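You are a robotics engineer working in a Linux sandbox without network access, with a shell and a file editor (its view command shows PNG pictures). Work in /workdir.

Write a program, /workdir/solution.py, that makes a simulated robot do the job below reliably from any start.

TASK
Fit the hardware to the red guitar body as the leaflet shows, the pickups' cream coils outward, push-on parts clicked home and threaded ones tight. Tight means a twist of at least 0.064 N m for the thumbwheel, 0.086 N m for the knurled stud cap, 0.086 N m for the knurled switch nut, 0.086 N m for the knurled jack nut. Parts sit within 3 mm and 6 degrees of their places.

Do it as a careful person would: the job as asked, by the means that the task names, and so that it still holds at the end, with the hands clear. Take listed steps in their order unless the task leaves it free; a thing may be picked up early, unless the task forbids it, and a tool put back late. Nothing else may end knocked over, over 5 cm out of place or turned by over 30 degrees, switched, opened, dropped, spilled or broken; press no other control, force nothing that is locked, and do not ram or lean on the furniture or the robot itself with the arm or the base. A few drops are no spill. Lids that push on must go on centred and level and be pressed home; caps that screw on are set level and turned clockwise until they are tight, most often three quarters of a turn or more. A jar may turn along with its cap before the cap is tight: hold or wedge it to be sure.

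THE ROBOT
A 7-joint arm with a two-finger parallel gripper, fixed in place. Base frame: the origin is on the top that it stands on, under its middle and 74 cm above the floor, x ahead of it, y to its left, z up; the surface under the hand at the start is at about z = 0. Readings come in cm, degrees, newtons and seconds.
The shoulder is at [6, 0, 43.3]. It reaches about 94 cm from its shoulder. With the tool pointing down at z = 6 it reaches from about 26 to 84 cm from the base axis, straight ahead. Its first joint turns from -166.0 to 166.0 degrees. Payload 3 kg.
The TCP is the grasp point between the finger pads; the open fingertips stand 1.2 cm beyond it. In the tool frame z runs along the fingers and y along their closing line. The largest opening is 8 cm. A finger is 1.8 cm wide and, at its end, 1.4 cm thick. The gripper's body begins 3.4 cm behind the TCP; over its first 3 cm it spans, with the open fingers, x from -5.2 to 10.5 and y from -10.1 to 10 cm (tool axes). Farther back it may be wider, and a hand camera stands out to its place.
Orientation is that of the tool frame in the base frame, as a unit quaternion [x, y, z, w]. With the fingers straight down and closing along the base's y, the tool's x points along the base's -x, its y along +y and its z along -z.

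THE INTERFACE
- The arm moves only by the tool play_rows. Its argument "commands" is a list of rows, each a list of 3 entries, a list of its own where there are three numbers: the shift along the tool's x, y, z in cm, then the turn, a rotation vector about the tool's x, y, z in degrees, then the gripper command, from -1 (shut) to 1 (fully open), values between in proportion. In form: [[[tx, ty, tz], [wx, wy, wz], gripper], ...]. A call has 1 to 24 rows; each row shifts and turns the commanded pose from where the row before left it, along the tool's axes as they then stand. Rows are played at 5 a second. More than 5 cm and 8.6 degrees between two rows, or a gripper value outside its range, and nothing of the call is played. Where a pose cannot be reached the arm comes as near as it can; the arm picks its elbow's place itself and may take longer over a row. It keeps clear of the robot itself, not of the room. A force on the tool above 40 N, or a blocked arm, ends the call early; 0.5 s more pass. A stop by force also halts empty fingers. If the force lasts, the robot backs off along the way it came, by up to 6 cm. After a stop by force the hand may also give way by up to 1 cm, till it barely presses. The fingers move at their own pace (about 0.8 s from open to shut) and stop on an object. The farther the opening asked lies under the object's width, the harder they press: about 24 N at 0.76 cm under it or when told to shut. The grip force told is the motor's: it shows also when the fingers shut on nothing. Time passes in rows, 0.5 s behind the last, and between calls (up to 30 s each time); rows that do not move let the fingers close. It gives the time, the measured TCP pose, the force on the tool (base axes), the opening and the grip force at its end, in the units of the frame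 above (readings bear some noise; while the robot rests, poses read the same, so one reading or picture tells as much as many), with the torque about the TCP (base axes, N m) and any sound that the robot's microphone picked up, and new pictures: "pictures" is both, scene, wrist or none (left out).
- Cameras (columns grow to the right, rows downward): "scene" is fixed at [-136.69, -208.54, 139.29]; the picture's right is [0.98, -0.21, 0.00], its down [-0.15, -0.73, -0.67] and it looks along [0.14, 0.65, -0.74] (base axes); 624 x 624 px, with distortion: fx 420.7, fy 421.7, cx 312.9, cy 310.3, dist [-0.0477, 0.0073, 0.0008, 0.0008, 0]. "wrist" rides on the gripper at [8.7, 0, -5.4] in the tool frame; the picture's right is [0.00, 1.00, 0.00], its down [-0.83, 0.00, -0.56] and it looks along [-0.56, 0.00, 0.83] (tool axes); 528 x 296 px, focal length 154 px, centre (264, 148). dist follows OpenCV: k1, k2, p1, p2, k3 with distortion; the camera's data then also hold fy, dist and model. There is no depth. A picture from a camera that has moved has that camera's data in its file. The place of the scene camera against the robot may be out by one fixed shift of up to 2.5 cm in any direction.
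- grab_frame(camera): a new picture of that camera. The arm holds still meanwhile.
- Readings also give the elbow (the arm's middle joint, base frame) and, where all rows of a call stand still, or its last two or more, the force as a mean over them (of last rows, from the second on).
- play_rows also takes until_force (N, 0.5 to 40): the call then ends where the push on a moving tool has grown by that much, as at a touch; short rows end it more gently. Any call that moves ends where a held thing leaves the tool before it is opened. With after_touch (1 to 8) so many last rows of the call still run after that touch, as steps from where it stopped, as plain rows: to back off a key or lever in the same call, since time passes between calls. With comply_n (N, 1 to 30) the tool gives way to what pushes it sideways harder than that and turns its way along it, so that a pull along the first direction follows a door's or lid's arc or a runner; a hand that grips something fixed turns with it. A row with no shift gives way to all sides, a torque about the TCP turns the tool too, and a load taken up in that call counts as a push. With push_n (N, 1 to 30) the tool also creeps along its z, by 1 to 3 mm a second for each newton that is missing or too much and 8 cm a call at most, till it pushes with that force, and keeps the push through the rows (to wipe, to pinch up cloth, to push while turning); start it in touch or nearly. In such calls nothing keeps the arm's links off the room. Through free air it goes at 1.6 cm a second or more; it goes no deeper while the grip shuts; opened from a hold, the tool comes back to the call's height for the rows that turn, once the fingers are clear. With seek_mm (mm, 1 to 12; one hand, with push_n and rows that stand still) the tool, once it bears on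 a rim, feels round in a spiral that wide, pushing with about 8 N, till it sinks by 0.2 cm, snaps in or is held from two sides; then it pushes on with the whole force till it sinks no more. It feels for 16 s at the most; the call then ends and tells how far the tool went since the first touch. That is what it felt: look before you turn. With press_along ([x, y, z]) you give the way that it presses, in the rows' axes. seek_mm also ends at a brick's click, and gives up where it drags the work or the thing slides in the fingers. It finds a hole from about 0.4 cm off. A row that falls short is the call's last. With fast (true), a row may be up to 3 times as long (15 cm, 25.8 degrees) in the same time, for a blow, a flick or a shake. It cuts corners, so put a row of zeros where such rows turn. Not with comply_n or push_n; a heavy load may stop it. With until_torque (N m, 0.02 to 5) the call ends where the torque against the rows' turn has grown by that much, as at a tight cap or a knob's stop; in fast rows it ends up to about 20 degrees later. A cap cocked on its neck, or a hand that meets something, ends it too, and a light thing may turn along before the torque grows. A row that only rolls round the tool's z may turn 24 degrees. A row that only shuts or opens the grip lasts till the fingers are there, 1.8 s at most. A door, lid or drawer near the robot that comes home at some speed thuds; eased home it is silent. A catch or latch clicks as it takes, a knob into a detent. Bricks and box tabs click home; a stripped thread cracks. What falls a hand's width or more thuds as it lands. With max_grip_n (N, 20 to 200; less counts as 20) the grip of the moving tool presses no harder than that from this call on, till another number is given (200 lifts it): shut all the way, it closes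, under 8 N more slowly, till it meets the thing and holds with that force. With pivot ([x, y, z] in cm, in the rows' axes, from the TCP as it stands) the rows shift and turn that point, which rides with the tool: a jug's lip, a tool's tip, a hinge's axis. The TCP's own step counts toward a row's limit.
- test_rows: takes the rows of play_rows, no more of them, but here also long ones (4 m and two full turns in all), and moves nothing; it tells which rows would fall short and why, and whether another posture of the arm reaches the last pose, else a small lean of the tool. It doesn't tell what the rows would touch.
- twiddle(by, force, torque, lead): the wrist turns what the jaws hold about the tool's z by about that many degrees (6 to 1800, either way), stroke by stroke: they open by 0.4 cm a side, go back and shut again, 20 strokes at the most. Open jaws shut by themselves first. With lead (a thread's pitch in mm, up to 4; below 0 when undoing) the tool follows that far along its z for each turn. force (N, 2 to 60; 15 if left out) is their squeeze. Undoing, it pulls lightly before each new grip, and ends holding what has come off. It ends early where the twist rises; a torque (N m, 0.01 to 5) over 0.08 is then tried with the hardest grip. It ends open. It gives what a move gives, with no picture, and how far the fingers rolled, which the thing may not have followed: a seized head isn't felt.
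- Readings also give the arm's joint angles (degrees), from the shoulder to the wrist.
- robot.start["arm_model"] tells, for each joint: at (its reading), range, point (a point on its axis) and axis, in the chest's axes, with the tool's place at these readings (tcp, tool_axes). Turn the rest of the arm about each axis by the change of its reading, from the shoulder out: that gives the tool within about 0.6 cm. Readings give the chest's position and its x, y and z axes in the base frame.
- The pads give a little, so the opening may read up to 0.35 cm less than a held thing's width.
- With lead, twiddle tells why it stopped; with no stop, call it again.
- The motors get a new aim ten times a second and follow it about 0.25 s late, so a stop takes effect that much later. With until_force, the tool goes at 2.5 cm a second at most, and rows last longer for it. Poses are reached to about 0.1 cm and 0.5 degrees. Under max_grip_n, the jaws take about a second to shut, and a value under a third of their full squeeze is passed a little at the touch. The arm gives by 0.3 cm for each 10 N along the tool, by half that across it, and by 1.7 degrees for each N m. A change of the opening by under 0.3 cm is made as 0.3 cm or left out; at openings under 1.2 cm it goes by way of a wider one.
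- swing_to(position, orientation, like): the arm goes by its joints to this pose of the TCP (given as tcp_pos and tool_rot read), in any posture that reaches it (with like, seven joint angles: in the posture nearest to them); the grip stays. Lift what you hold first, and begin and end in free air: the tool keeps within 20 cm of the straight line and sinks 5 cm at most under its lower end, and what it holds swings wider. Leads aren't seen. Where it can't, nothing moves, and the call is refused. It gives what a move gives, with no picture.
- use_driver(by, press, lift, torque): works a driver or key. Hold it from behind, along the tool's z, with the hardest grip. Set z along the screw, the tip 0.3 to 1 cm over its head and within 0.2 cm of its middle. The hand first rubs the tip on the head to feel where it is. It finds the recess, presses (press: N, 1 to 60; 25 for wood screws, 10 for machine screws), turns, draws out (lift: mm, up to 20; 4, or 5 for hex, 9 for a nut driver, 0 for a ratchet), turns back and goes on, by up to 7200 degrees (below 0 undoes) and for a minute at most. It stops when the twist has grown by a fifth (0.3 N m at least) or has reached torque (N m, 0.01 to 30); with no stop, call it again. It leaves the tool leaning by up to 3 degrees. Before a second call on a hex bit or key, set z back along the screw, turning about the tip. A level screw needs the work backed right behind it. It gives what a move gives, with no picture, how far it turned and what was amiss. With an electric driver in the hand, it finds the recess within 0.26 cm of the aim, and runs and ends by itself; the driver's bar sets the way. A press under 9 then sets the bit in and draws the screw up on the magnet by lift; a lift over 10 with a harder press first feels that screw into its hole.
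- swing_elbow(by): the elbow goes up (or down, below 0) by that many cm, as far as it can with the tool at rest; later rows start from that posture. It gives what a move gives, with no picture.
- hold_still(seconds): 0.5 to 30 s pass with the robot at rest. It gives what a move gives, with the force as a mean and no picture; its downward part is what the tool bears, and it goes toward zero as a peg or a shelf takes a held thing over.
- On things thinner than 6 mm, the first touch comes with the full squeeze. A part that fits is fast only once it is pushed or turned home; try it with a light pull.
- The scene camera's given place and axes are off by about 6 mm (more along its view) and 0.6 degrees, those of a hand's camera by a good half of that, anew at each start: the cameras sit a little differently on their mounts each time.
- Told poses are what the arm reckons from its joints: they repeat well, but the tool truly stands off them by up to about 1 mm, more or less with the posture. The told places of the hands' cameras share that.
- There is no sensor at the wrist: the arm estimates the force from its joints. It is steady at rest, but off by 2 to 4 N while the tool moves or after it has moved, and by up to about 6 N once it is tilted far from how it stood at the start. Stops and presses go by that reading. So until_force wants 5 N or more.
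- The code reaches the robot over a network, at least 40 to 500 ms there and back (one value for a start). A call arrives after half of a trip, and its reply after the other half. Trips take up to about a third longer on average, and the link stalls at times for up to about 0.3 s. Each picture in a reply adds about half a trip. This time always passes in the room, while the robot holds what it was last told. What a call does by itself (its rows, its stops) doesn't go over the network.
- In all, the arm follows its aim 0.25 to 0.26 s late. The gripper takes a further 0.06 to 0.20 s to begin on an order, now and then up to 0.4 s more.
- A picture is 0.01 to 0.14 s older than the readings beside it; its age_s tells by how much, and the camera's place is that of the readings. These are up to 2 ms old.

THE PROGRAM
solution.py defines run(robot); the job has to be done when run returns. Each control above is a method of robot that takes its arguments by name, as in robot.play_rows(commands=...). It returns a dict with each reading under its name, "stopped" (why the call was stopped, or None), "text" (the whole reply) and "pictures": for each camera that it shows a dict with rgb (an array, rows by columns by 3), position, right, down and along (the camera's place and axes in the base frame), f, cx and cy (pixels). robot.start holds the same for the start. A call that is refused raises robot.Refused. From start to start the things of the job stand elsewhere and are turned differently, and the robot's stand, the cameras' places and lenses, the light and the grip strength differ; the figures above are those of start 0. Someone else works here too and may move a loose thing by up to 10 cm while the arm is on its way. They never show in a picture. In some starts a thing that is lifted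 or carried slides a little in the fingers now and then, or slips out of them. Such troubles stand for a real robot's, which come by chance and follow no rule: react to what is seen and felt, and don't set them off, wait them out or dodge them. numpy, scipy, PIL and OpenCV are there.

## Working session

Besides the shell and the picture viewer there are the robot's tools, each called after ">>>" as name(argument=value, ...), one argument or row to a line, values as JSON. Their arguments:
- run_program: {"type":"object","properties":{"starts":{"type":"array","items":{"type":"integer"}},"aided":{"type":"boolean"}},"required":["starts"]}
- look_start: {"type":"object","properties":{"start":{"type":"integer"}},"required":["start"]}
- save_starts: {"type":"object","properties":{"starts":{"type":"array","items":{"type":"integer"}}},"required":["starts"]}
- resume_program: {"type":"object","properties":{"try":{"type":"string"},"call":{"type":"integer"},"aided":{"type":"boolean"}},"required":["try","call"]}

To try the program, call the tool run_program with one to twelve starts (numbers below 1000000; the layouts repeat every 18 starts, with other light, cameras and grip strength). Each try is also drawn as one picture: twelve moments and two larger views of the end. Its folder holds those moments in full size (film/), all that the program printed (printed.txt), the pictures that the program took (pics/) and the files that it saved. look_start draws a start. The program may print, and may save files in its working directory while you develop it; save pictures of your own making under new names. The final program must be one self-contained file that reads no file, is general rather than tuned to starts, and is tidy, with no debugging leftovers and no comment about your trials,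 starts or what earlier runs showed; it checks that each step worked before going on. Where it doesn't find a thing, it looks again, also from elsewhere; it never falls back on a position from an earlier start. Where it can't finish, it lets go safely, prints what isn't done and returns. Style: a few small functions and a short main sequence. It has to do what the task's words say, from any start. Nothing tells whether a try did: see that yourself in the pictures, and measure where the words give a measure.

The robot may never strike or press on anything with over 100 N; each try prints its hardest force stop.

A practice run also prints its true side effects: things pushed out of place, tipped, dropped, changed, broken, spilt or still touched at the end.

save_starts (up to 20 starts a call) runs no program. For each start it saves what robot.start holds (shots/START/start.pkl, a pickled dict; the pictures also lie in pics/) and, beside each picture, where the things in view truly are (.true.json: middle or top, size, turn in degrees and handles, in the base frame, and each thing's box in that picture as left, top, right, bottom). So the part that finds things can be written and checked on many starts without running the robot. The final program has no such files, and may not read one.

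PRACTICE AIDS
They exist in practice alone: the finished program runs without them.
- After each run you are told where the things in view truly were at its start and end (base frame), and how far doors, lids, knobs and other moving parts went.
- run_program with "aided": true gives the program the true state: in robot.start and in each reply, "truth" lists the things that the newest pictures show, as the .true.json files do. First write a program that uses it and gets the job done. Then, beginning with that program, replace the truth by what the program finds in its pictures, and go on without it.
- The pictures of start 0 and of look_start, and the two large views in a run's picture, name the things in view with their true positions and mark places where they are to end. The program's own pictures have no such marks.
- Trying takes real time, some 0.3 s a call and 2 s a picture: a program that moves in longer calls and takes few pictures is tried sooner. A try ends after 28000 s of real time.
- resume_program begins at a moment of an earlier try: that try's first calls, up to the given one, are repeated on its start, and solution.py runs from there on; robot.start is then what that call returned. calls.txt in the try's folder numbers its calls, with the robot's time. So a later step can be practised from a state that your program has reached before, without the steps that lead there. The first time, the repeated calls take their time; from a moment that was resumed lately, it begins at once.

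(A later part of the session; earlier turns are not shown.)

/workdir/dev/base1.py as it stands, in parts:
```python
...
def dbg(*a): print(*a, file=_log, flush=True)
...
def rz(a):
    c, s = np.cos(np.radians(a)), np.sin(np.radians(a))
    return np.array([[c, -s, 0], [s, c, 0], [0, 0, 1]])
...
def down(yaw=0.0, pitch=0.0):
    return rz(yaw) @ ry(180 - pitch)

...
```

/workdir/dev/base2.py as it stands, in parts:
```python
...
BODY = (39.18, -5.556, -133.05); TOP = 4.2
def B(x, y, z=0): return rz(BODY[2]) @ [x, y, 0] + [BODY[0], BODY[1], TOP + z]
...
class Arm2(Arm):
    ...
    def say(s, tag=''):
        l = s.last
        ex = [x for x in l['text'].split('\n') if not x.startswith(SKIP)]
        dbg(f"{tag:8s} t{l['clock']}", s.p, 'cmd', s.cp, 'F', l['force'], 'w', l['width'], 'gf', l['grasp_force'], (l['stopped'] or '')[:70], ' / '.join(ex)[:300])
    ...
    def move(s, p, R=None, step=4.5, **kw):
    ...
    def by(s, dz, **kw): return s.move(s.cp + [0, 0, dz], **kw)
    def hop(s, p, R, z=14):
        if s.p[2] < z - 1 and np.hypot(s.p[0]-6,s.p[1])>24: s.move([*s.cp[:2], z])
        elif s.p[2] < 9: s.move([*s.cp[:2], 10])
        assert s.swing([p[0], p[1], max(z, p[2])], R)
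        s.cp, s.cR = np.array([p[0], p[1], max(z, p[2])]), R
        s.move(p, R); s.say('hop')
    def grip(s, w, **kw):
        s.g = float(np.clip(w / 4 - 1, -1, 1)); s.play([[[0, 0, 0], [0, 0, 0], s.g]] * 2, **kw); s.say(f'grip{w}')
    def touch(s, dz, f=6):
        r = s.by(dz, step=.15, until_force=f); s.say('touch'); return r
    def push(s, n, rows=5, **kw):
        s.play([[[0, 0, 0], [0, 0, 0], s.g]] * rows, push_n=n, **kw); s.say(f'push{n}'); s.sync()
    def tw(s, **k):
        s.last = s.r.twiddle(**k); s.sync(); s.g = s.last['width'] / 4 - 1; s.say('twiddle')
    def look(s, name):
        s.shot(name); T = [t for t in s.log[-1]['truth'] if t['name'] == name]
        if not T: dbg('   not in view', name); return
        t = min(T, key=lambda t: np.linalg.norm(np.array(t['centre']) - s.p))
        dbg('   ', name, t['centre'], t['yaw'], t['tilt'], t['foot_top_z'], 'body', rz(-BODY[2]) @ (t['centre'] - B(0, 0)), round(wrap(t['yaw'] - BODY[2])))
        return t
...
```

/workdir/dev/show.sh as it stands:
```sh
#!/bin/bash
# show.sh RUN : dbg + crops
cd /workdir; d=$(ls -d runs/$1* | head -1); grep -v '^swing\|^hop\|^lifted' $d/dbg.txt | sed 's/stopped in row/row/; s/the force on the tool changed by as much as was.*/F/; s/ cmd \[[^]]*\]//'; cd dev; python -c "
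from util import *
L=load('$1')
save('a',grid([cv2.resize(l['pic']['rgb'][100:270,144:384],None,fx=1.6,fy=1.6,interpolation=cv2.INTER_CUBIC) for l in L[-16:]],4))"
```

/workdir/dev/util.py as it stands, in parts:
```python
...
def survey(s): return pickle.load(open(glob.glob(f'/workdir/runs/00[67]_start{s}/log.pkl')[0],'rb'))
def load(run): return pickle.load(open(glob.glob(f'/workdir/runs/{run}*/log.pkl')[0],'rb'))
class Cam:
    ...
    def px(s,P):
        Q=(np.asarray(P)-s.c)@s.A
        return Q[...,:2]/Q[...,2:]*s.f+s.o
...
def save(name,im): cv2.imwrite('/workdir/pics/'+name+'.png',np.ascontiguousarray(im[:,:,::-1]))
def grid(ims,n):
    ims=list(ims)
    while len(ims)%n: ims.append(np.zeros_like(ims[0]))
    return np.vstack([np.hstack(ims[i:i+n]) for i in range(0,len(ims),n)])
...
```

View /workdir/pics/leaf0.png

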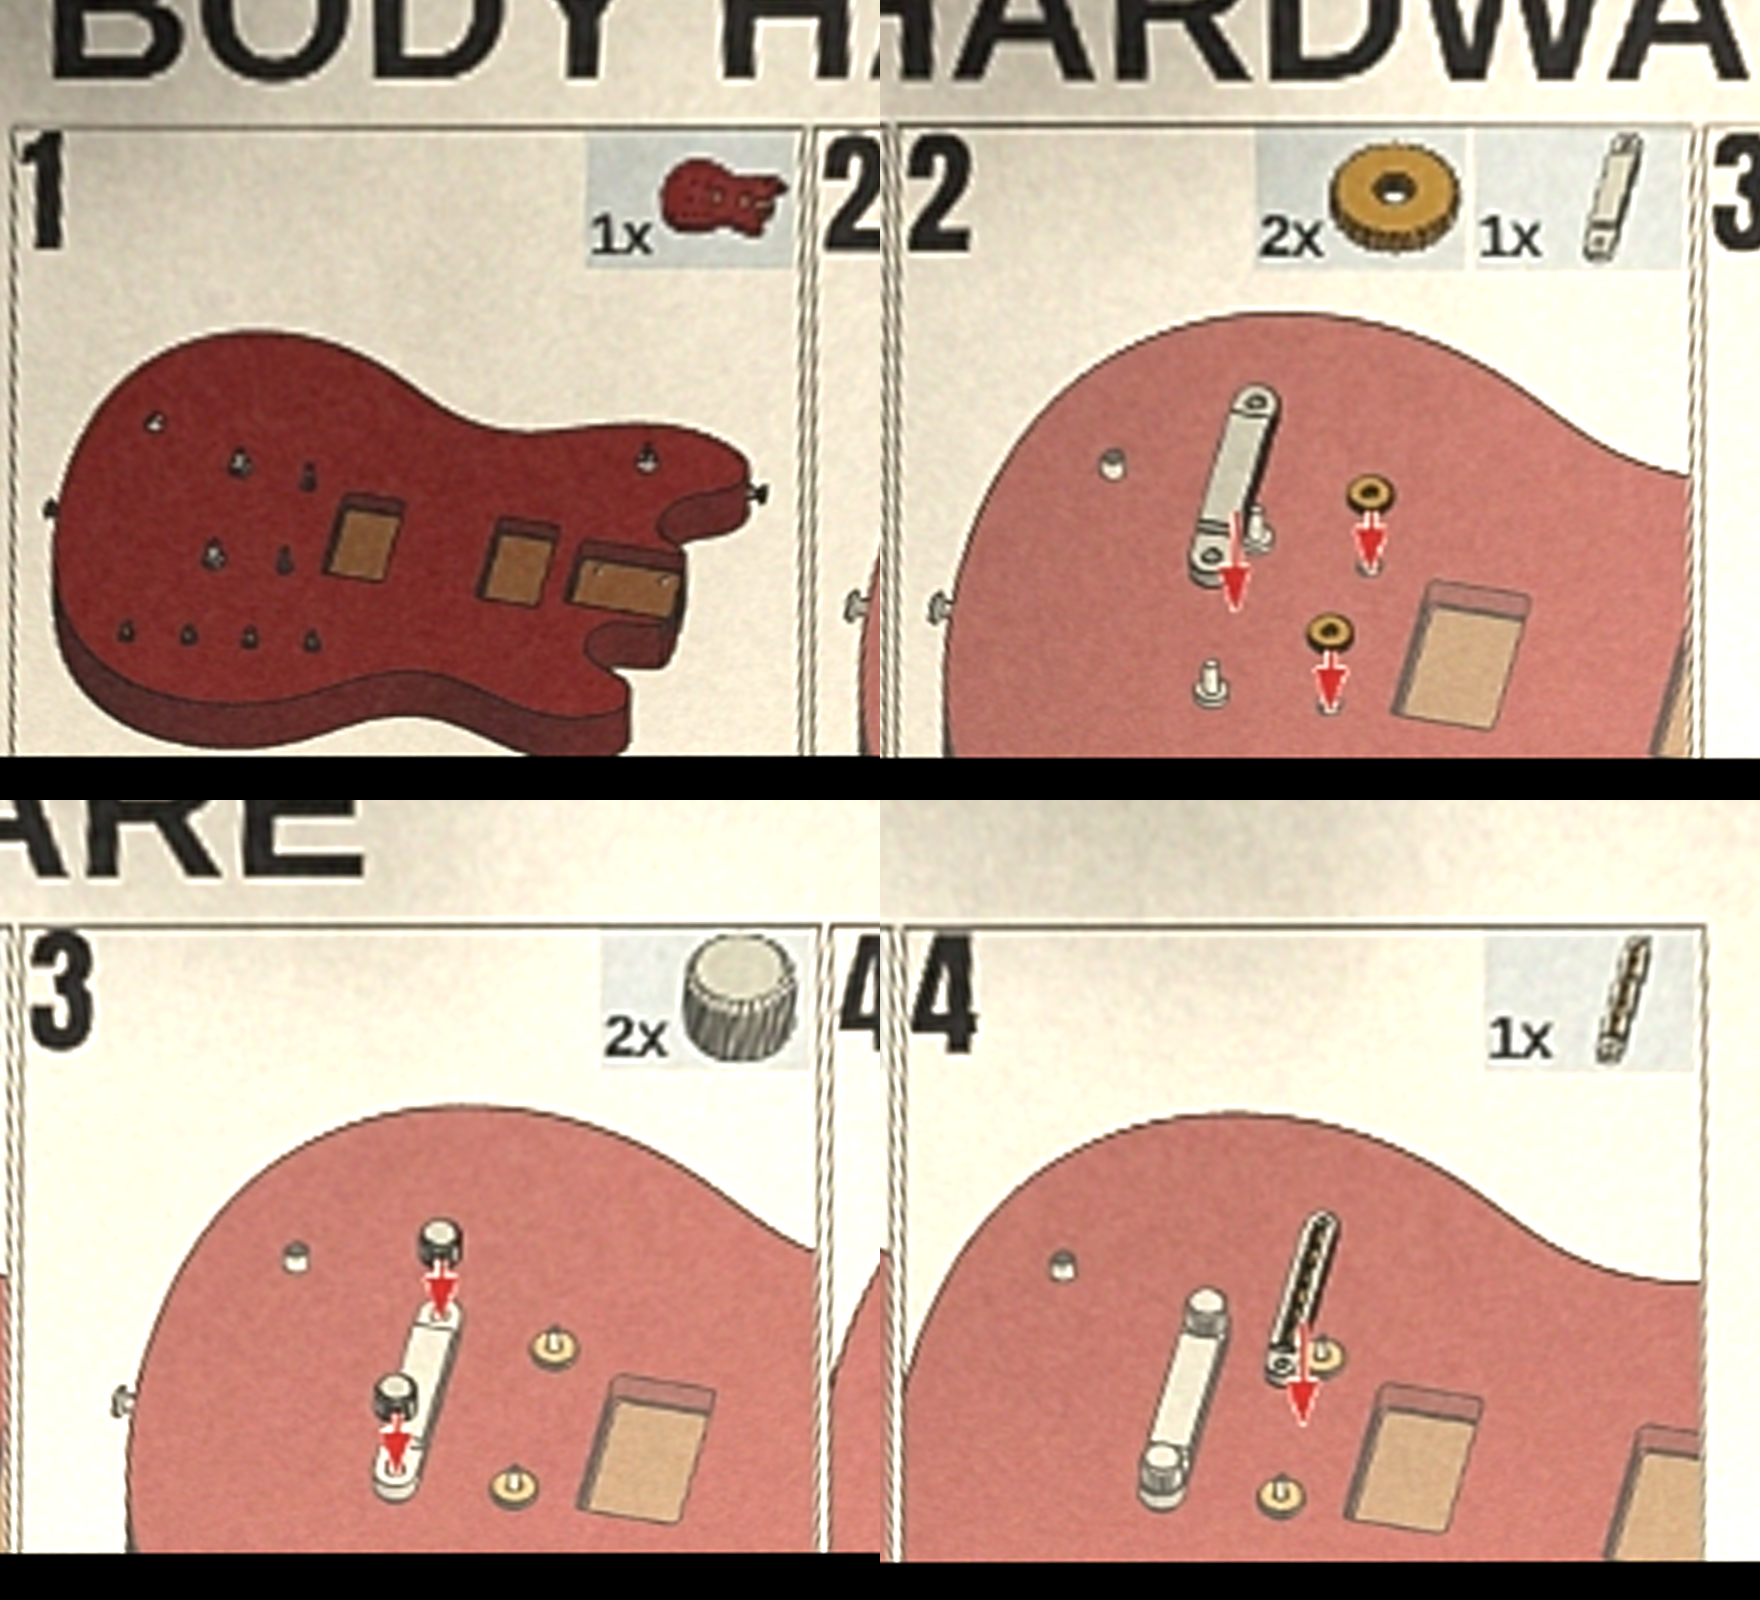

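```bash
cd /workdir; cat dev/leaf2.py; cat dev/lay.py; cat dev/m2.py
```

```text
import pickle,numpy as np,cv2
L=pickle.load(open('runs/005_start3/log.pkl','rb'))
ex=np.array([0.0376,-1,0]);ex/=np.linalg.norm(ex)
n=np.array([-1,-0.0376,0.5756]);n/=np.linalg.norm(n)
ey=np.cross(ex,n)
if ey[2]>0: ey=-ey
def onleaf(y, z): return np.array([-0.0376 * y + 0.5756 * z + 49.06, y, z])
out=[]
k=0
for z in [21, 13.5, 6]:
  row=[]
  for y in [5.5, -4.5, -14.5, -24.5]:
    p=L[k]['pic'];k+=1
    u,v=np.meshgrid(np.arange(-5.5,5.5,.0125),np.arange(-5,5,.0125))
    P=onleaf(y,z)+u[...,None]*ex+v[...,None]*ey-p['position']
    zz=P@p['along']
    im=cv2.remap(p['rgb'],(p['cx']+p['f']*(P@p['right'])/zz).astype('f4'),(p['cy']+p['f']*(P@p['down'])/zz).astype('f4'),cv2.INTER_CUBIC)
    im=np.clip(im*1.5,0,255).astype('u1')
    out.append(im)
for j in range(3):
    m=np.vstack([np.hstack(out[j*4:j*4+2]),np.hstack(out[j*4+2:j*4+4])])
    cv2.imwrite(f'pics/leaf{j}.png',m[:,:,::-1])
from fit import *
T=json.load(open('truth.json'))
for s in range(18,38):
    t=json.load(open(f'../shots/{s}/pics/000_scene.true.json'));t=t if isinstance(t,list) else t.get('things',t)
    b=[x for x in t if x['name']=='guitar body'];b0=[x for x in T[str(s%18)] if x['name']=='guitar body'][0]
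    k=[x['centre'][:2] for x in t if x['name'] in('switch tip','tailpiece')];k0=[x['centre'][:2] for x in T[str(s%18)] if x['name'] in('switch tip','tailpiece')]
    print(s,b and (b[0]['centre'][:2],b[0]['yaw']),b0['centre'][:2],b0['yaw'],k,k0)
ims=[]
for s in range(18):
    im=np.full((400,262,3),255,'u1');k=2.6
    px=lambda P:((np.array(P)[...,:2]*[1,-1]+[20,77])*k*8).astype('i4')
    cv2.polylines(im,[px([[-19.5,-13.1],[14.65,-13.1],[14.65,21.7],[-19.5,21.7]])],True,(0,0,0),1,cv2.LINE_AA,3)
    for t in T[str(s)]:
        c=np.array(t['centre']);h=np.array(t['size'])/2
        P=np.array([[1,1,0],[1,-1,0],[-1,-1,0],[-1,1,0]])*h@rz(t['yaw']).T+c
        col={'guitar body':(220,0,0),'leaflet':(150,150,150),'parts board':(160,110,40),'switch tip':(255,100,0),'pickup':(0,0,200),'knurled stud cap':(200,0,200)}.get(t['name'],(0,130,0))
        cv2.polylines(im,[px(P)],True,col,2 if t['name']=='switch tip' else 1,cv2.LINE_AA,3)
    cv2.putText(im,str(s),(4,18),0,.6,(0,0,0));im[:,-1]=0;im[-1]=0;ims.append(im)
save('a',grid(ims,6))
from fit import *
L=load('008')[:22]
M=handmask()
def model(x):
    bx,by,yaw,z,c1,c2,hx1,hy1,hx2,hy2,y2=x[:11]
    A=[rect(c1,0,hx1,hy1,z),rect(c2,y2,hx2,hy2,z)]
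    P=np.vstack([a[0] for a in A]);N=np.vstack([a[1] for a in A]);R=rz(yaw)
    return P@R.T+[bx,by,0],N@R.T
x=np.array([39.1,-5.6,-133,4.2,-1.53,8.64,1.98,3.52,1.98,3.52,0,0.08,-0.09,0.16,-0.29,0.02,0,0])
prior=np.array([0,0,0,1e6,1e6,0,0,0,0,0,0,.1,.1,.1,.1,.1,.1,1e2])+1e-6
CH=[np.log(l['pic']['rgb'].astype('f4')@np.array([1,.5,.5],'f4')+20) for l in L]
CH=[l['pic']['rgb'].astype('f4')@np.array([.6,.3,.1],'f4') for l in L]
for reach in(4,3,2,1.5):
    P,N=model(x);obs=[]
    for l,ch in zip(L,CH):
        c=Cam(l['pic'],x[11:]);uv,n=normals2d(c,P,N);ok=visible(c,P,uv,M)
        if ok.sum()==0: obs.append(None);continue
        d,g=steps(ch,uv[ok],n[ok],reach);k=g>2
        obs.append((np.where(ok)[0][k],(uv[ok]+n[ok]*d[:,None])[k],n[ok][k]))
    def res(x):
        P,N=model(x)
        return np.concatenate([((Cam(l['pic'],x[11:]).px(P[o[0]])-o[1])*o[2]).sum(1) for l,o in zip(L,obs) if o])
    x,f,H=gn(res,x,prior,reach/4)
    np.set_printoptions(precision=3)
    print(x,len(f),np.median(abs(f)))
print(np.sqrt(np.diag(np.linalg.inv(H)))*.2)
k=0
for i,o in enumerate(obs):
    if o: print(i,len(o[0]),np.median(abs(f[k:k+len(o[0])])).round(2),end=' | ');k+=len(o[0])
np.save('x008.npy',x)
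```

```bash
cd /workdir/dev; cat > t.py <<'E'
from util import *
L=load('021')
ims=[]
for l in L[-2:]:
    print(l['tcp'],l['R'],[t for t in l['truth'] if t['name']=='switch tip'])
    ims.append(cv2.resize(l['pic']['rgb'][120:260,190:340],None,fx=4,fy=4,interpolation=cv2.INTER_CUBIC))
L=load('008')
for l in L[39:42]:
    c=Cam(l['pic'],np.array([.078,-.12,.112,-.458,.048,-.018]));u=c.px([17,-41.7,.5]).astype(int)
    im=cv2.getRectSubPix(l['pic']['rgb'],(75,70),tuple(map(float,u)))
    ims.append(cv2.resize(im,(600,560),interpolation=cv2.INTER_CUBIC))
save('a',grid(ims,3))
E
python t.py
```

```text
[ 16.74 -41.85   4.32] [[ 0.73  0.68  0.  ]
 [ 0.68 -0.73  0.  ]
 [ 0.    0.   -1.  ]] [{'name': 'switch tip', 'centre': [17.0, -41.6, 3.6], 'size': [1.0, 1.0, 1.7], 'yaw': -120.0, 'tilt': 89, 'foot_top_z': [2.9, 4.3]}]
[27.95 24.97  4.19] [[-0.94 -0.34  0.  ]
 [-0.34  0.94 -0.  ]
 [ 0.   -0.   -1.  ]] [{'name': 'switch tip', 'centre': [27.6, 24.9, 0.5], 'size': [1.0, 1.0, 1.7], 'yaw': 39.0, 'tilt': 85, 'foot_top_z': [-0.3, 1.2]}]
```

View /workdir/pics/a.png

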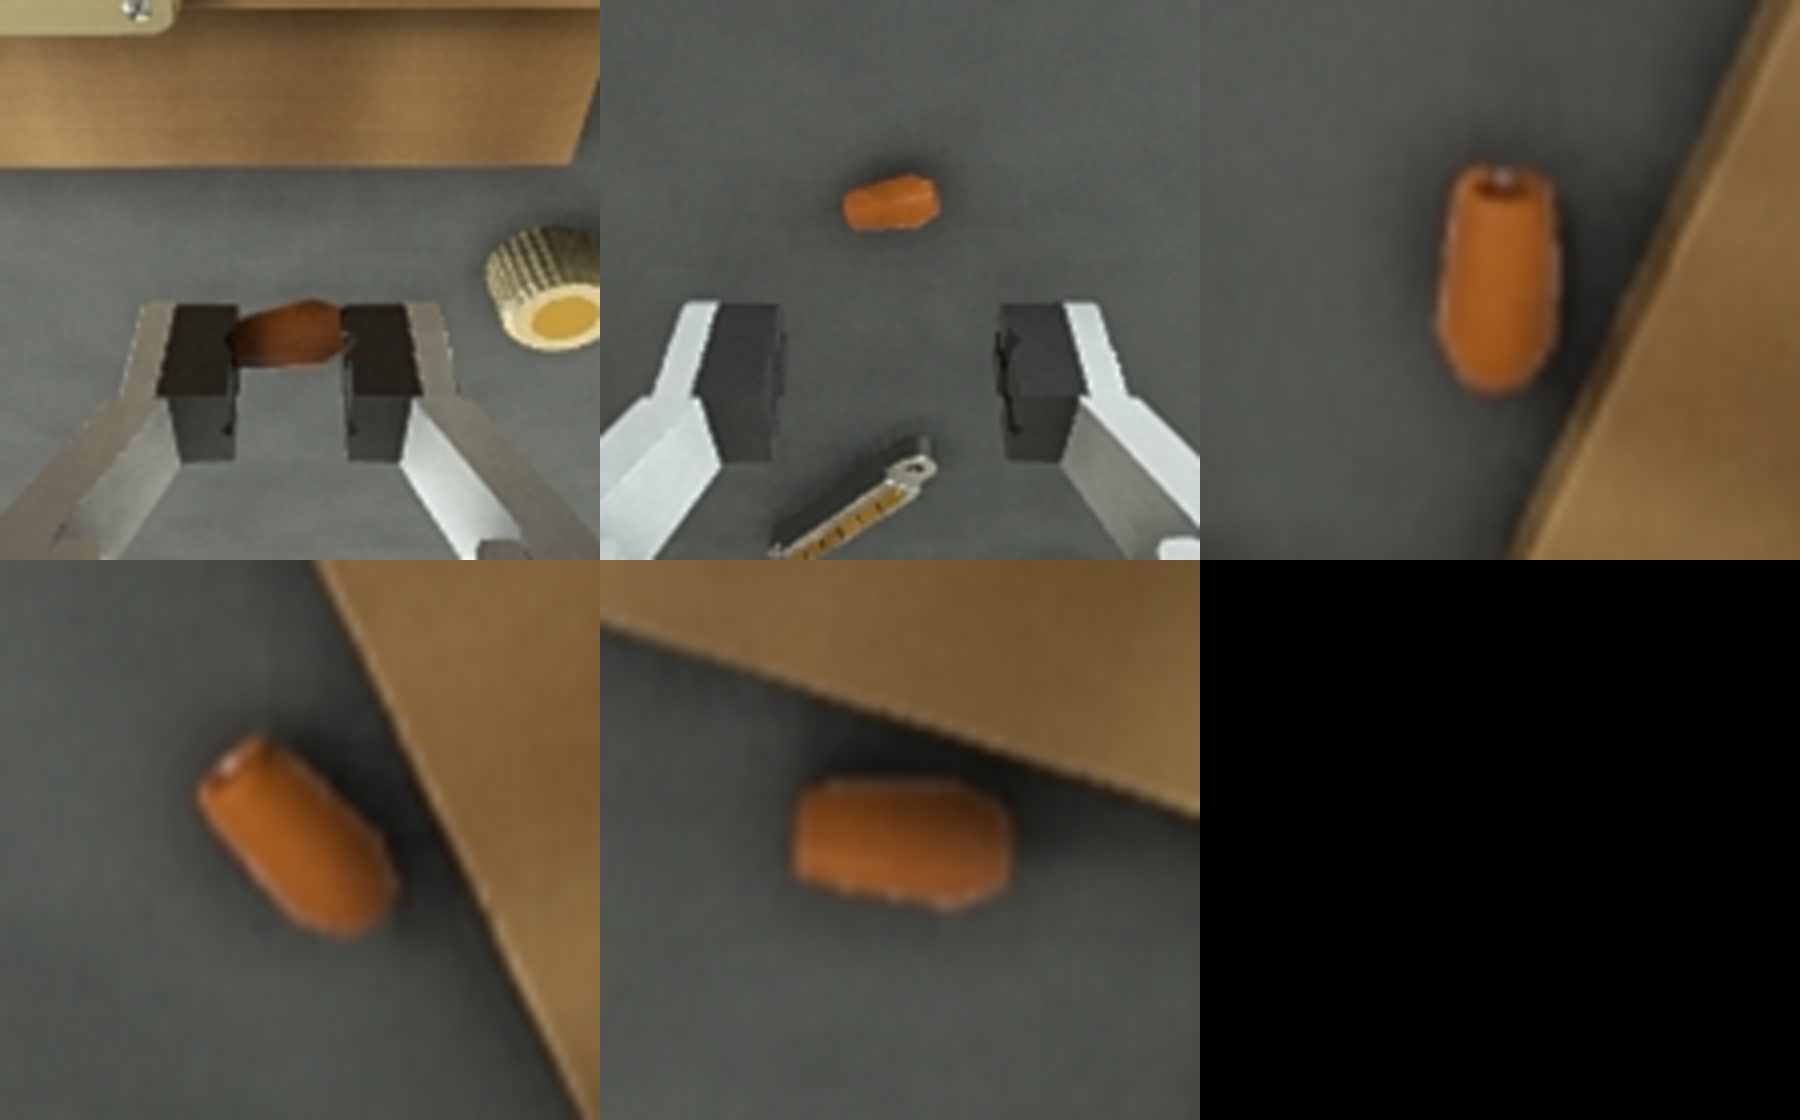

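```bash
cd /workdir; cat dev/base1.py dev/base2.py > solution.py; cat >> solution.py <<'E'
def run(robot):
    a = Arm2(robot); Y = BODY[2]; a.g = 3/4-1
    try:
        yaw = 102; u = rz(yaw) @ [1, 0, 0]
        ring = np.array([27.6, 24.9, .48]) + u * .3
        R = down(yaw, -50)
        tcp = ring + [0, 0, 1.05]
        tcp = tcp + u * 0.35
        a.hop(tcp + [0, 0, 3], R); a.look('switch tip'); a.move(tcp, step=.5, until_force=8); a.say('at'); a.look('switch tip')
        off = a.R.T @ (ring - a.p); dbg('off', off)
        a.grip(0); a.look('switch tip'); a.by(3); a.look('switch tip')
        R2 = down(Y + 180, 35)
        top = B(15.09, 9.95, 2.15)
        tcp = top + [0, 0, 1.2 + .6] - R2 @ off
        a.hop(tcp + [0, 0, 2], R2); a.look('switch tip'); a.move(tcp); a.look('switch tip')
        a.touch(-2); a.look('switch tip')
        a.push(10, 6, press_along=(R2.T @ [0, 0, -1]).tolist()); a.look('switch tip')
        a.grip(3); a.by(3); a.look('switch tip')
        a.g = -1; a.hop(top + [0, 0, 4], down(Y + 180)); a.touch(-3); a.push(12, 6); a.by(3); a.look('switch tip')
        a.g = 3 / 4 - 1; a.hop(B(-16.7, 6.6, 3), down(0)); a.move(B(-16.7, 6.6, 1.45), step=.5); a.say('nut')
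        for i in range(2):
            a.tw(by=360, force=60, torque=.11, lead=.01); a.look('knurled jack nut'); a.look('jack plate')
        a.by(4); a.look('guitar body')
        a.g = -1
        a.hop(B(-8, -19, 3), down(Y + 90)); a.move(B(-8, -19, -1.5)); a.look('guitar body')
        for f in (6, 12, 20, 30):
            p = a.cp.copy(); a.move(a.cp + rz(Y) @ [0, 3, 0], step=.15, until_force=f); a.say('side'); a.look('guitar body')
            if not a.last['stopped']: break
        a.move(a.cp + rz(Y) @ [0, -1, 0]); a.by(8); a.look('guitar body')
    finally:
        a.save()
E
```

```text
(no output)
```

>>> resume_program(
  try="021_start14",
  call=231,
  aided=true,
)

```text
start 14: the program ran to its end; ended at 740 s after 58 calls; force stops 0; side effects: none; picture: runs/022_start14/film.png
truly, at the start (base frame, cm): guitar body middle [39.1, -5.6, 3.2], turned -133.0 degrees; pickup middle [6.1, -18.3, 1.2], turned 144.0 degrees; pickup middle [-10.9, -16.3, 1.2], turned -44.0 degrees; tailpiece middle [59.6, 27.0, 0.7], turned 169.0 degrees; saddle bridge middle [40.3, 27.9, 0.7], turned -15.0 degrees; control plate middle [70.0, 8.5, 1.8], turned -135.0 degrees; switch disc middle [68.2, 15.2, 1.8], turned -135.0 degrees; jack plate middle [62.6, 9.5, 1.8], turned -135.0 degrees; pickup ring middle [21.1, -32.7, 2.1], turned -47.0 degrees; pickup ring middle [25.1, -37.0, 2.1], turned -47.0 degrees; knurled stud cap middle [49.5, 28.7, 0.6], turned -33.0 degrees; knurled stud cap middle [43.7, 37.3, 0.6], turned 21.0 degrees; knurled jack nut middle [58.3, 13.1, 2.0], turned -135.0 degrees; parts board middle [66.1, 12.4, 1.1], turned -135.0 degrees
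truly, at the end (base frame, cm): guitar body middle [40.7, -7.6, 3.2], turned -138.0 degrees; pickup middle [34.3, -13.3, 4.1], turned -138.0 degrees; pickup middle [-10.9, -16.3, 1.2], turned -44.0 degrees; tailpiece middle [59.6, 27.0, 0.7], turned 169.0 degrees; saddle bridge middle [40.3, 27.9, 0.7], turned -15.0 degrees; control plate middle [40.0, 6.3, 4.3], turned -130.0 degrees; switch disc middle [36.2, -25.1, 4.3], turned -125.0 degrees; pickup ring middle [21.1, -32.7, 2.1], turned -47.0 degrees; pickup ring middle [34.3, -13.4, 4.6], turned 42.0 degrees; thumbwheel middle [65.4, 20.1, 1.9], turned -135.0 degrees; knurled stud cap middle [49.5, 28.7, 0.6], turned -33.0 degrees; thumbwheel middle [61.9, 16.6, 1.9], turned -135.0 degrees; tone knob middle [43.9, 10.9, 5.3], turned 140.0 degrees; tone knob middle [19.1, -47.4, 0.7], turned -95.0 degrees; knurled switch nut middle [36.3, -25.1, 4.7], turned -140.0 degrees; switch tip middle [36.3, -25.1, 6.3], turned -18.0 degrees
```

```bash
cd /workdir; bash dev/show.sh 022
```

```text
    switch tip [27.6, 24.9, 0.5] 39.0 85 [-0.3, 1.2] body [-14.35 -29.25  -3.7 ] 172
at       t653.8 [27.43 25.51  1.54] F [-2.5, 0.0, -1.8] w 2.99 gf 0.0  
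    switch tip [27.6, 24.9, 0.5] 39.0 85 [-0.3, 1.2] body [-14.35 -29.25  -3.7 ] 172
off [-0.6  -0.04  0.94]
grip0    t655.4 [27.44 25.5   1.54] F [-2.4, -0.1, -1.9] w 0.92 gf 32.4  
    switch tip [27.7, 24.9, 0.5] 36.0 88 [-0.2, 1.2] body [-14.42 -29.18  -3.7 ] 169
    switch tip [27.7, 24.9, 3.5] 35.0 88 [2.8, 4.2] body [-14.42 -29.18  -0.7 ] 168
    switch tip [36.2, -23.4, 9.8] -10.0 22 [8.7, 10.8] body [15.07 10.    5.6 ] 123
    switch tip [36.2, -23.4, 7.8] -10.0 22 [6.7, 8.8] body [15.07 10.    3.6 ] 123
touch    t667.5 [ 35.39 -24.06   8.01] F [-1.0, -0.6, -0.4] w 0.92 gf 31.9 row 6: F
    switch tip [36.2, -23.4, 7.2] -10.0 21 [6.2, 8.3] body [15.07 10.    3.  ] 123
push10   t669.6 [ 35.49 -24.15   7.64] F [-1.7, -0.4, 6.6] w 0.85 gf 32.5  
    switch tip [36.2, -23.4, 6.8] -13.0 5 [5.9, 7.7] body [15.07 10.    2.6 ] 120
grip3    t671.8 [ 35.49 -24.15   7.65] F [-1.0, -0.2, -0.9] w 3.04 gf 0.2  
    switch tip [36.1, -23.4, 6.9] -13.0 2 [6.0, 7.7] body [15.14  9.93  2.7 ] 120
touch    t680.5 [ 36.16 -23.37   8.9 ] F [-2.1, 0.1, -1.8] w 0.0 gf 22.1 row 12: F
push12   t682.4 [ 36.22 -23.42   8.3 ] F [-3.1, 2.5, 10.1] w 0.0 gf 22.0  heard: snap
    switch tip [36.1, -23.4, 6.3] -13.0 2 [5.4, 7.2] body [15.14  9.93  2.1 ] 120
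nut      t690.2 [55.44  2.09  5.65] F [-0.5, -0.3, -1.2] w 2.99 gf 0.1  
twiddle  t703.1 [55.44  2.1   5.65] F [-1.0, 0.0, -1.3] w 2.53 gf 0.1 the twist at the wrist rose to the torque asked for fingers rolled: 9.0 / strokes: 2 / stopped: the twist at the wrist rose to the torque asked for
    knurled jack nut [55.4, 2.1, 4.7] -155.0 0 [4.4, 5.0] body [-16.67   6.63   0.5 ] -22
    jack plate [55.5, 2.1, 4.3] -133.0 0 [4.2, 4.4] body [-16.74   6.7    0.1 ] 0
twiddle  t716.1 [55.45  2.1   5.65] F [-1.3, 0.4, -2.2] w 2.53 gf 0.0 the twist at the wrist rose to the torque asked for fingers rolled: 2.0 / strokes: 2 / stopped: the twist at the wrist rose to the torque asked for
    knurled jack nut [55.4, 2.1, 4.7] -155.0 0 [4.4, 5.0] body [-16.67   6.63   0.5 ] -22
    jack plate [55.5, 2.1, 4.3] -133.0 0 [4.2, 4.4] body [-16.74   6.7    0.1 ] 0
    guitar body [39.1, -5.6, 3.2] -133.0 0 [0.0, 6.3] body [ 0.09 -0.03 -1.  ] 0
    guitar body [39.1, -5.6, 3.2] -133.0 0 [0.0, 6.3] body [ 0.09 -0.03 -1.  ] 0
side     t728.4 [32.04 12.07  2.69] F [-1.5, -0.3, -2.2] w 0.0 gf 22.7 row 14: F
    guitar body [39.1, -5.6, 3.2] -133.0 0 [0.0, 6.3] body [ 0.09 -0.03 -1.  ] 0
side     t730.5 [32.35 11.85  2.77] F [-0.5, 0.2, -2.2] w 0.0 gf 22.7 row 6: F
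    guitar body [39.3, -5.8, 3.2] -134.0 0 [0.0, 6.3] body [ 0.1   0.25 -1.  ] -1
side     t732.6 [32.65 11.63  2.79] F [0.1, -0.4, -1.4] w 0.0 gf 22.6 row 6: F
    guitar body [39.5, -6.0, 3.2] -134.0 0 [0.0, 6.3] body [ 0.11  0.54 -1.  ] -1
side     t737.4 [34.6   9.89  2.79] F [-6.2, 9.7, 0.6] w 0.0 gf 23.2  
    guitar body [40.7, -7.6, 3.2] -138.0 0 [0.0, 6.3] body [ 0.46  2.51 -1.  ] -5
    guitar body [40.7, -7.6, 3.2] -138.0 0 [0.0, 6.3] body [ 0.46  2.51 -1.  ] -5
```

View /workdir/pics/a.png

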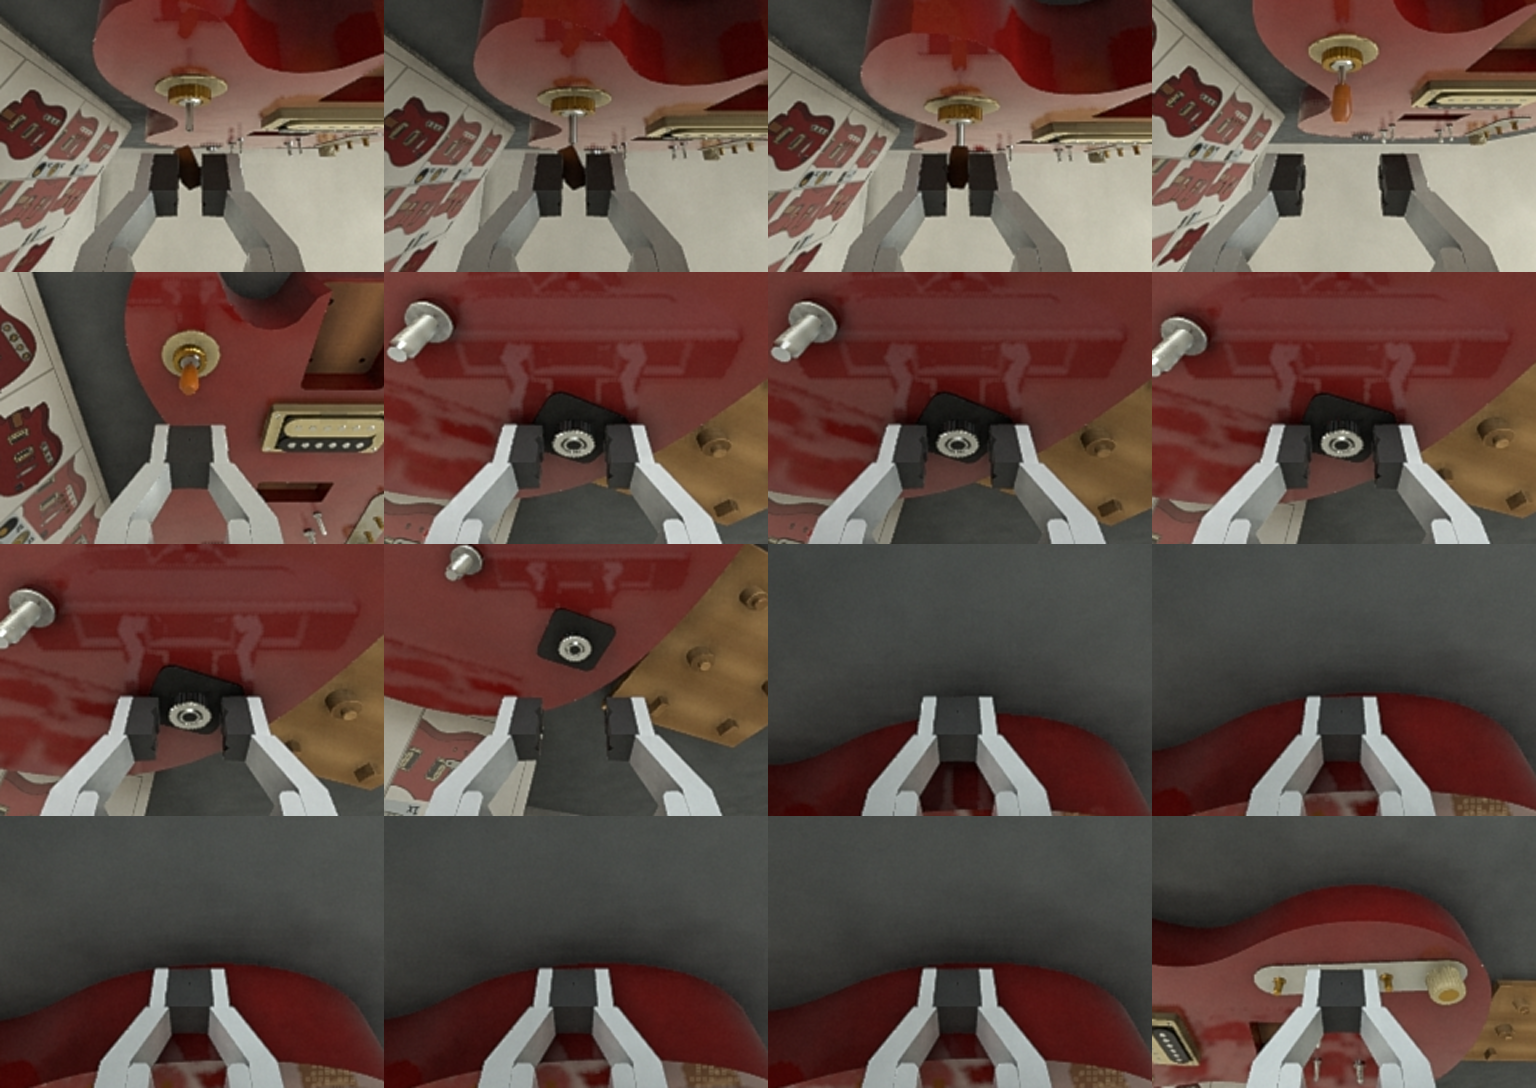

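```bash
cd /workdir
cd dev; cat > t.py <<'E'
from util import *
L=load('008')
save('a',grid([L[i]['pic']['rgb'] for i in (22,23,24,25,26,27,29,30,32,33,35,36,37,42,45,48,49,39)],3))
for i in (22,23,24,25,26,27,29,30,32,33,35,36,37,42,45,48,49,39): print(i,L[i]['tcp'],L[i]['pic']['position'],L[i]['pic']['along'])
E
python t.py
```

```text
22 [69.14  9.33  8.5 ] [62.99 15.37 13.82] [ 0.4  -0.39 -0.83]
23 [70.51 12.41  8.42] [61.8  12.4  13.74] [ 0.56 -0.   -0.83]
24 [69.16 15.44  8.43] [63.    9.31 13.73] [ 0.4   0.39 -0.83]
25 [66.08 16.71  8.45] [66.07  8.08 13.79] [ 0.    0.56 -0.83]
26 [63.07 26.31  4.68] [54.54 27.86  9.99] [ 0.55 -0.11 -0.83]
27 [62.49 29.09  4.63] [55.36 24.05  9.89] [ 0.46  0.33 -0.83]
29 [43.7  27.26  4.58] [35.2  28.69  9.96] [ 0.55 -0.09 -0.83]
30 [43.17 29.91  4.59] [36.06 24.9   9.89] [ 0.47  0.33 -0.82]
32 [52.95 28.17  4.61] [44.4  29.64  9.91] [ 0.56 -0.1  -0.83]
33 [52.41 30.74  4.62] [45.29 25.73  9.92] [ 0.46  0.33 -0.82]
35 [ 18.89 -36.46   8.55] [ 25.21 -30.52  13.86] [-0.41 -0.39 -0.83]
36 [ 21.85 -37.86   8.61] [ 22.17 -29.22  13.96] [-0.02 -0.56 -0.83]
37 [ 24.99 -36.57   8.61] [ 19.1  -30.25  13.88] [ 0.38 -0.41 -0.83]
42 [  7.79 -48.     4.58] [  0.14 -43.93   9.92] [ 0.5  -0.26 -0.83]
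45 [ 11.43 -29.94   4.54] [  3.77 -25.83   9.9 ] [ 0.5  -0.26 -0.83]
48 [-13.33 -18.88   7.  ] [ -7.33 -12.59  12.31] [-0.39 -0.41 -0.83]
49 [-14.44 -16.33  11.65] [ -5.78 -16.18  17.  ] [-0.56 -0.01 -0.83]
39 [ 20.12 -43.32   4.11] [ 12.47 -39.25   9.45] [ 0.5  -0.26 -0.83]
```

View /workdir/pics/a.png

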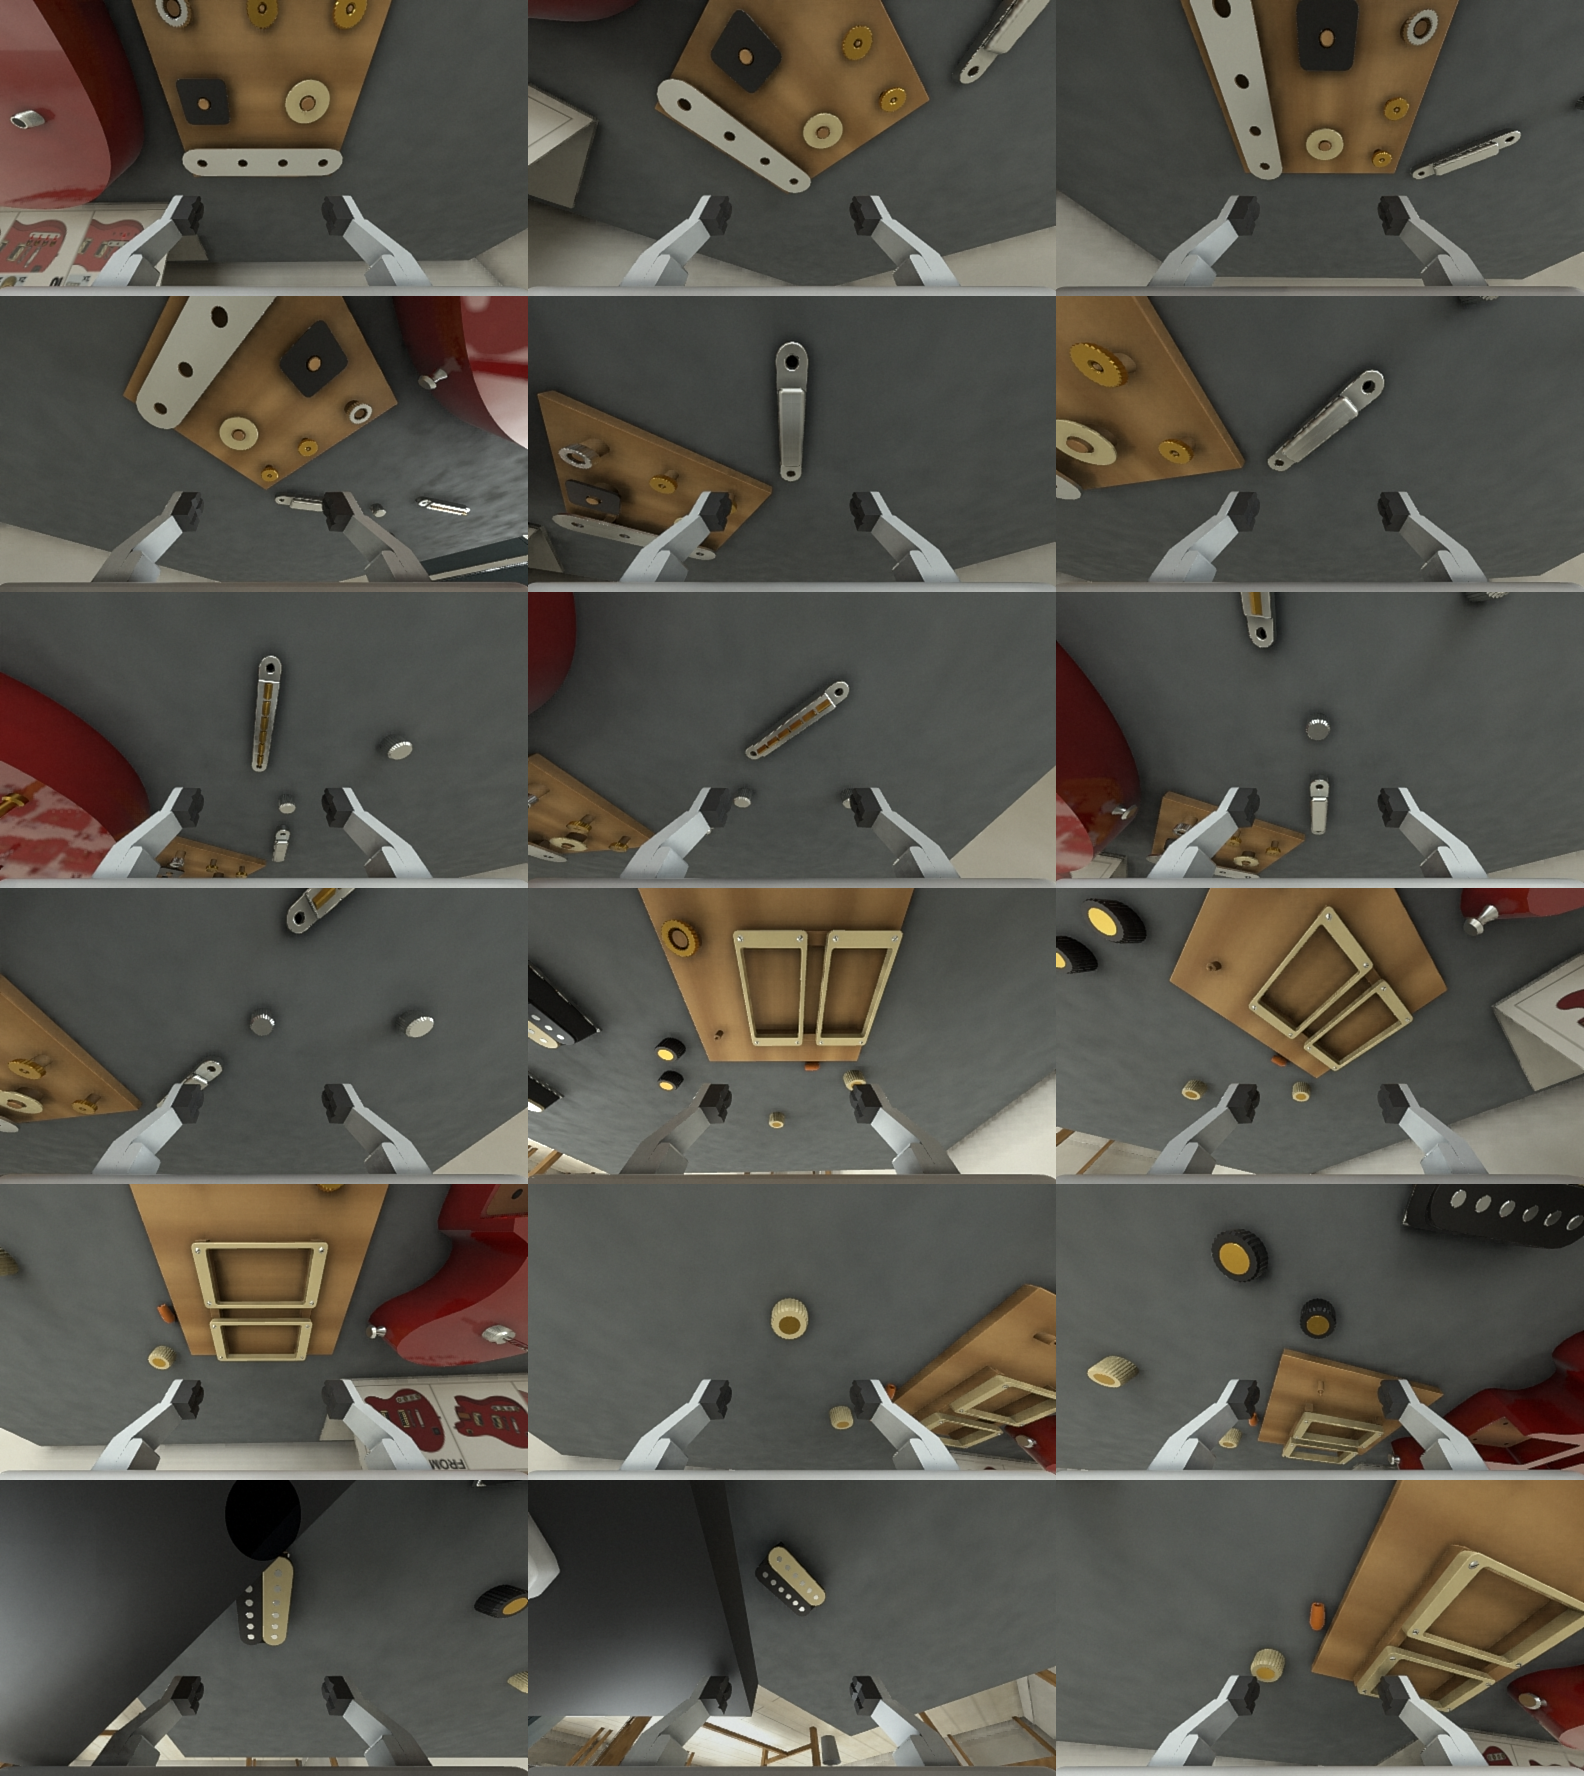

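```bash
cd /workdir/dev; cat > t.py <<'E'
from util import *
ims=[]
for s in (0,3,6,9,12,16):
    L=survey(s)
    ims+=[L[i]['pic']['rgb'] for i in (2,4,6)]
save('a',grid(ims,3))
E
python t.py
```

```text
(no output)
```

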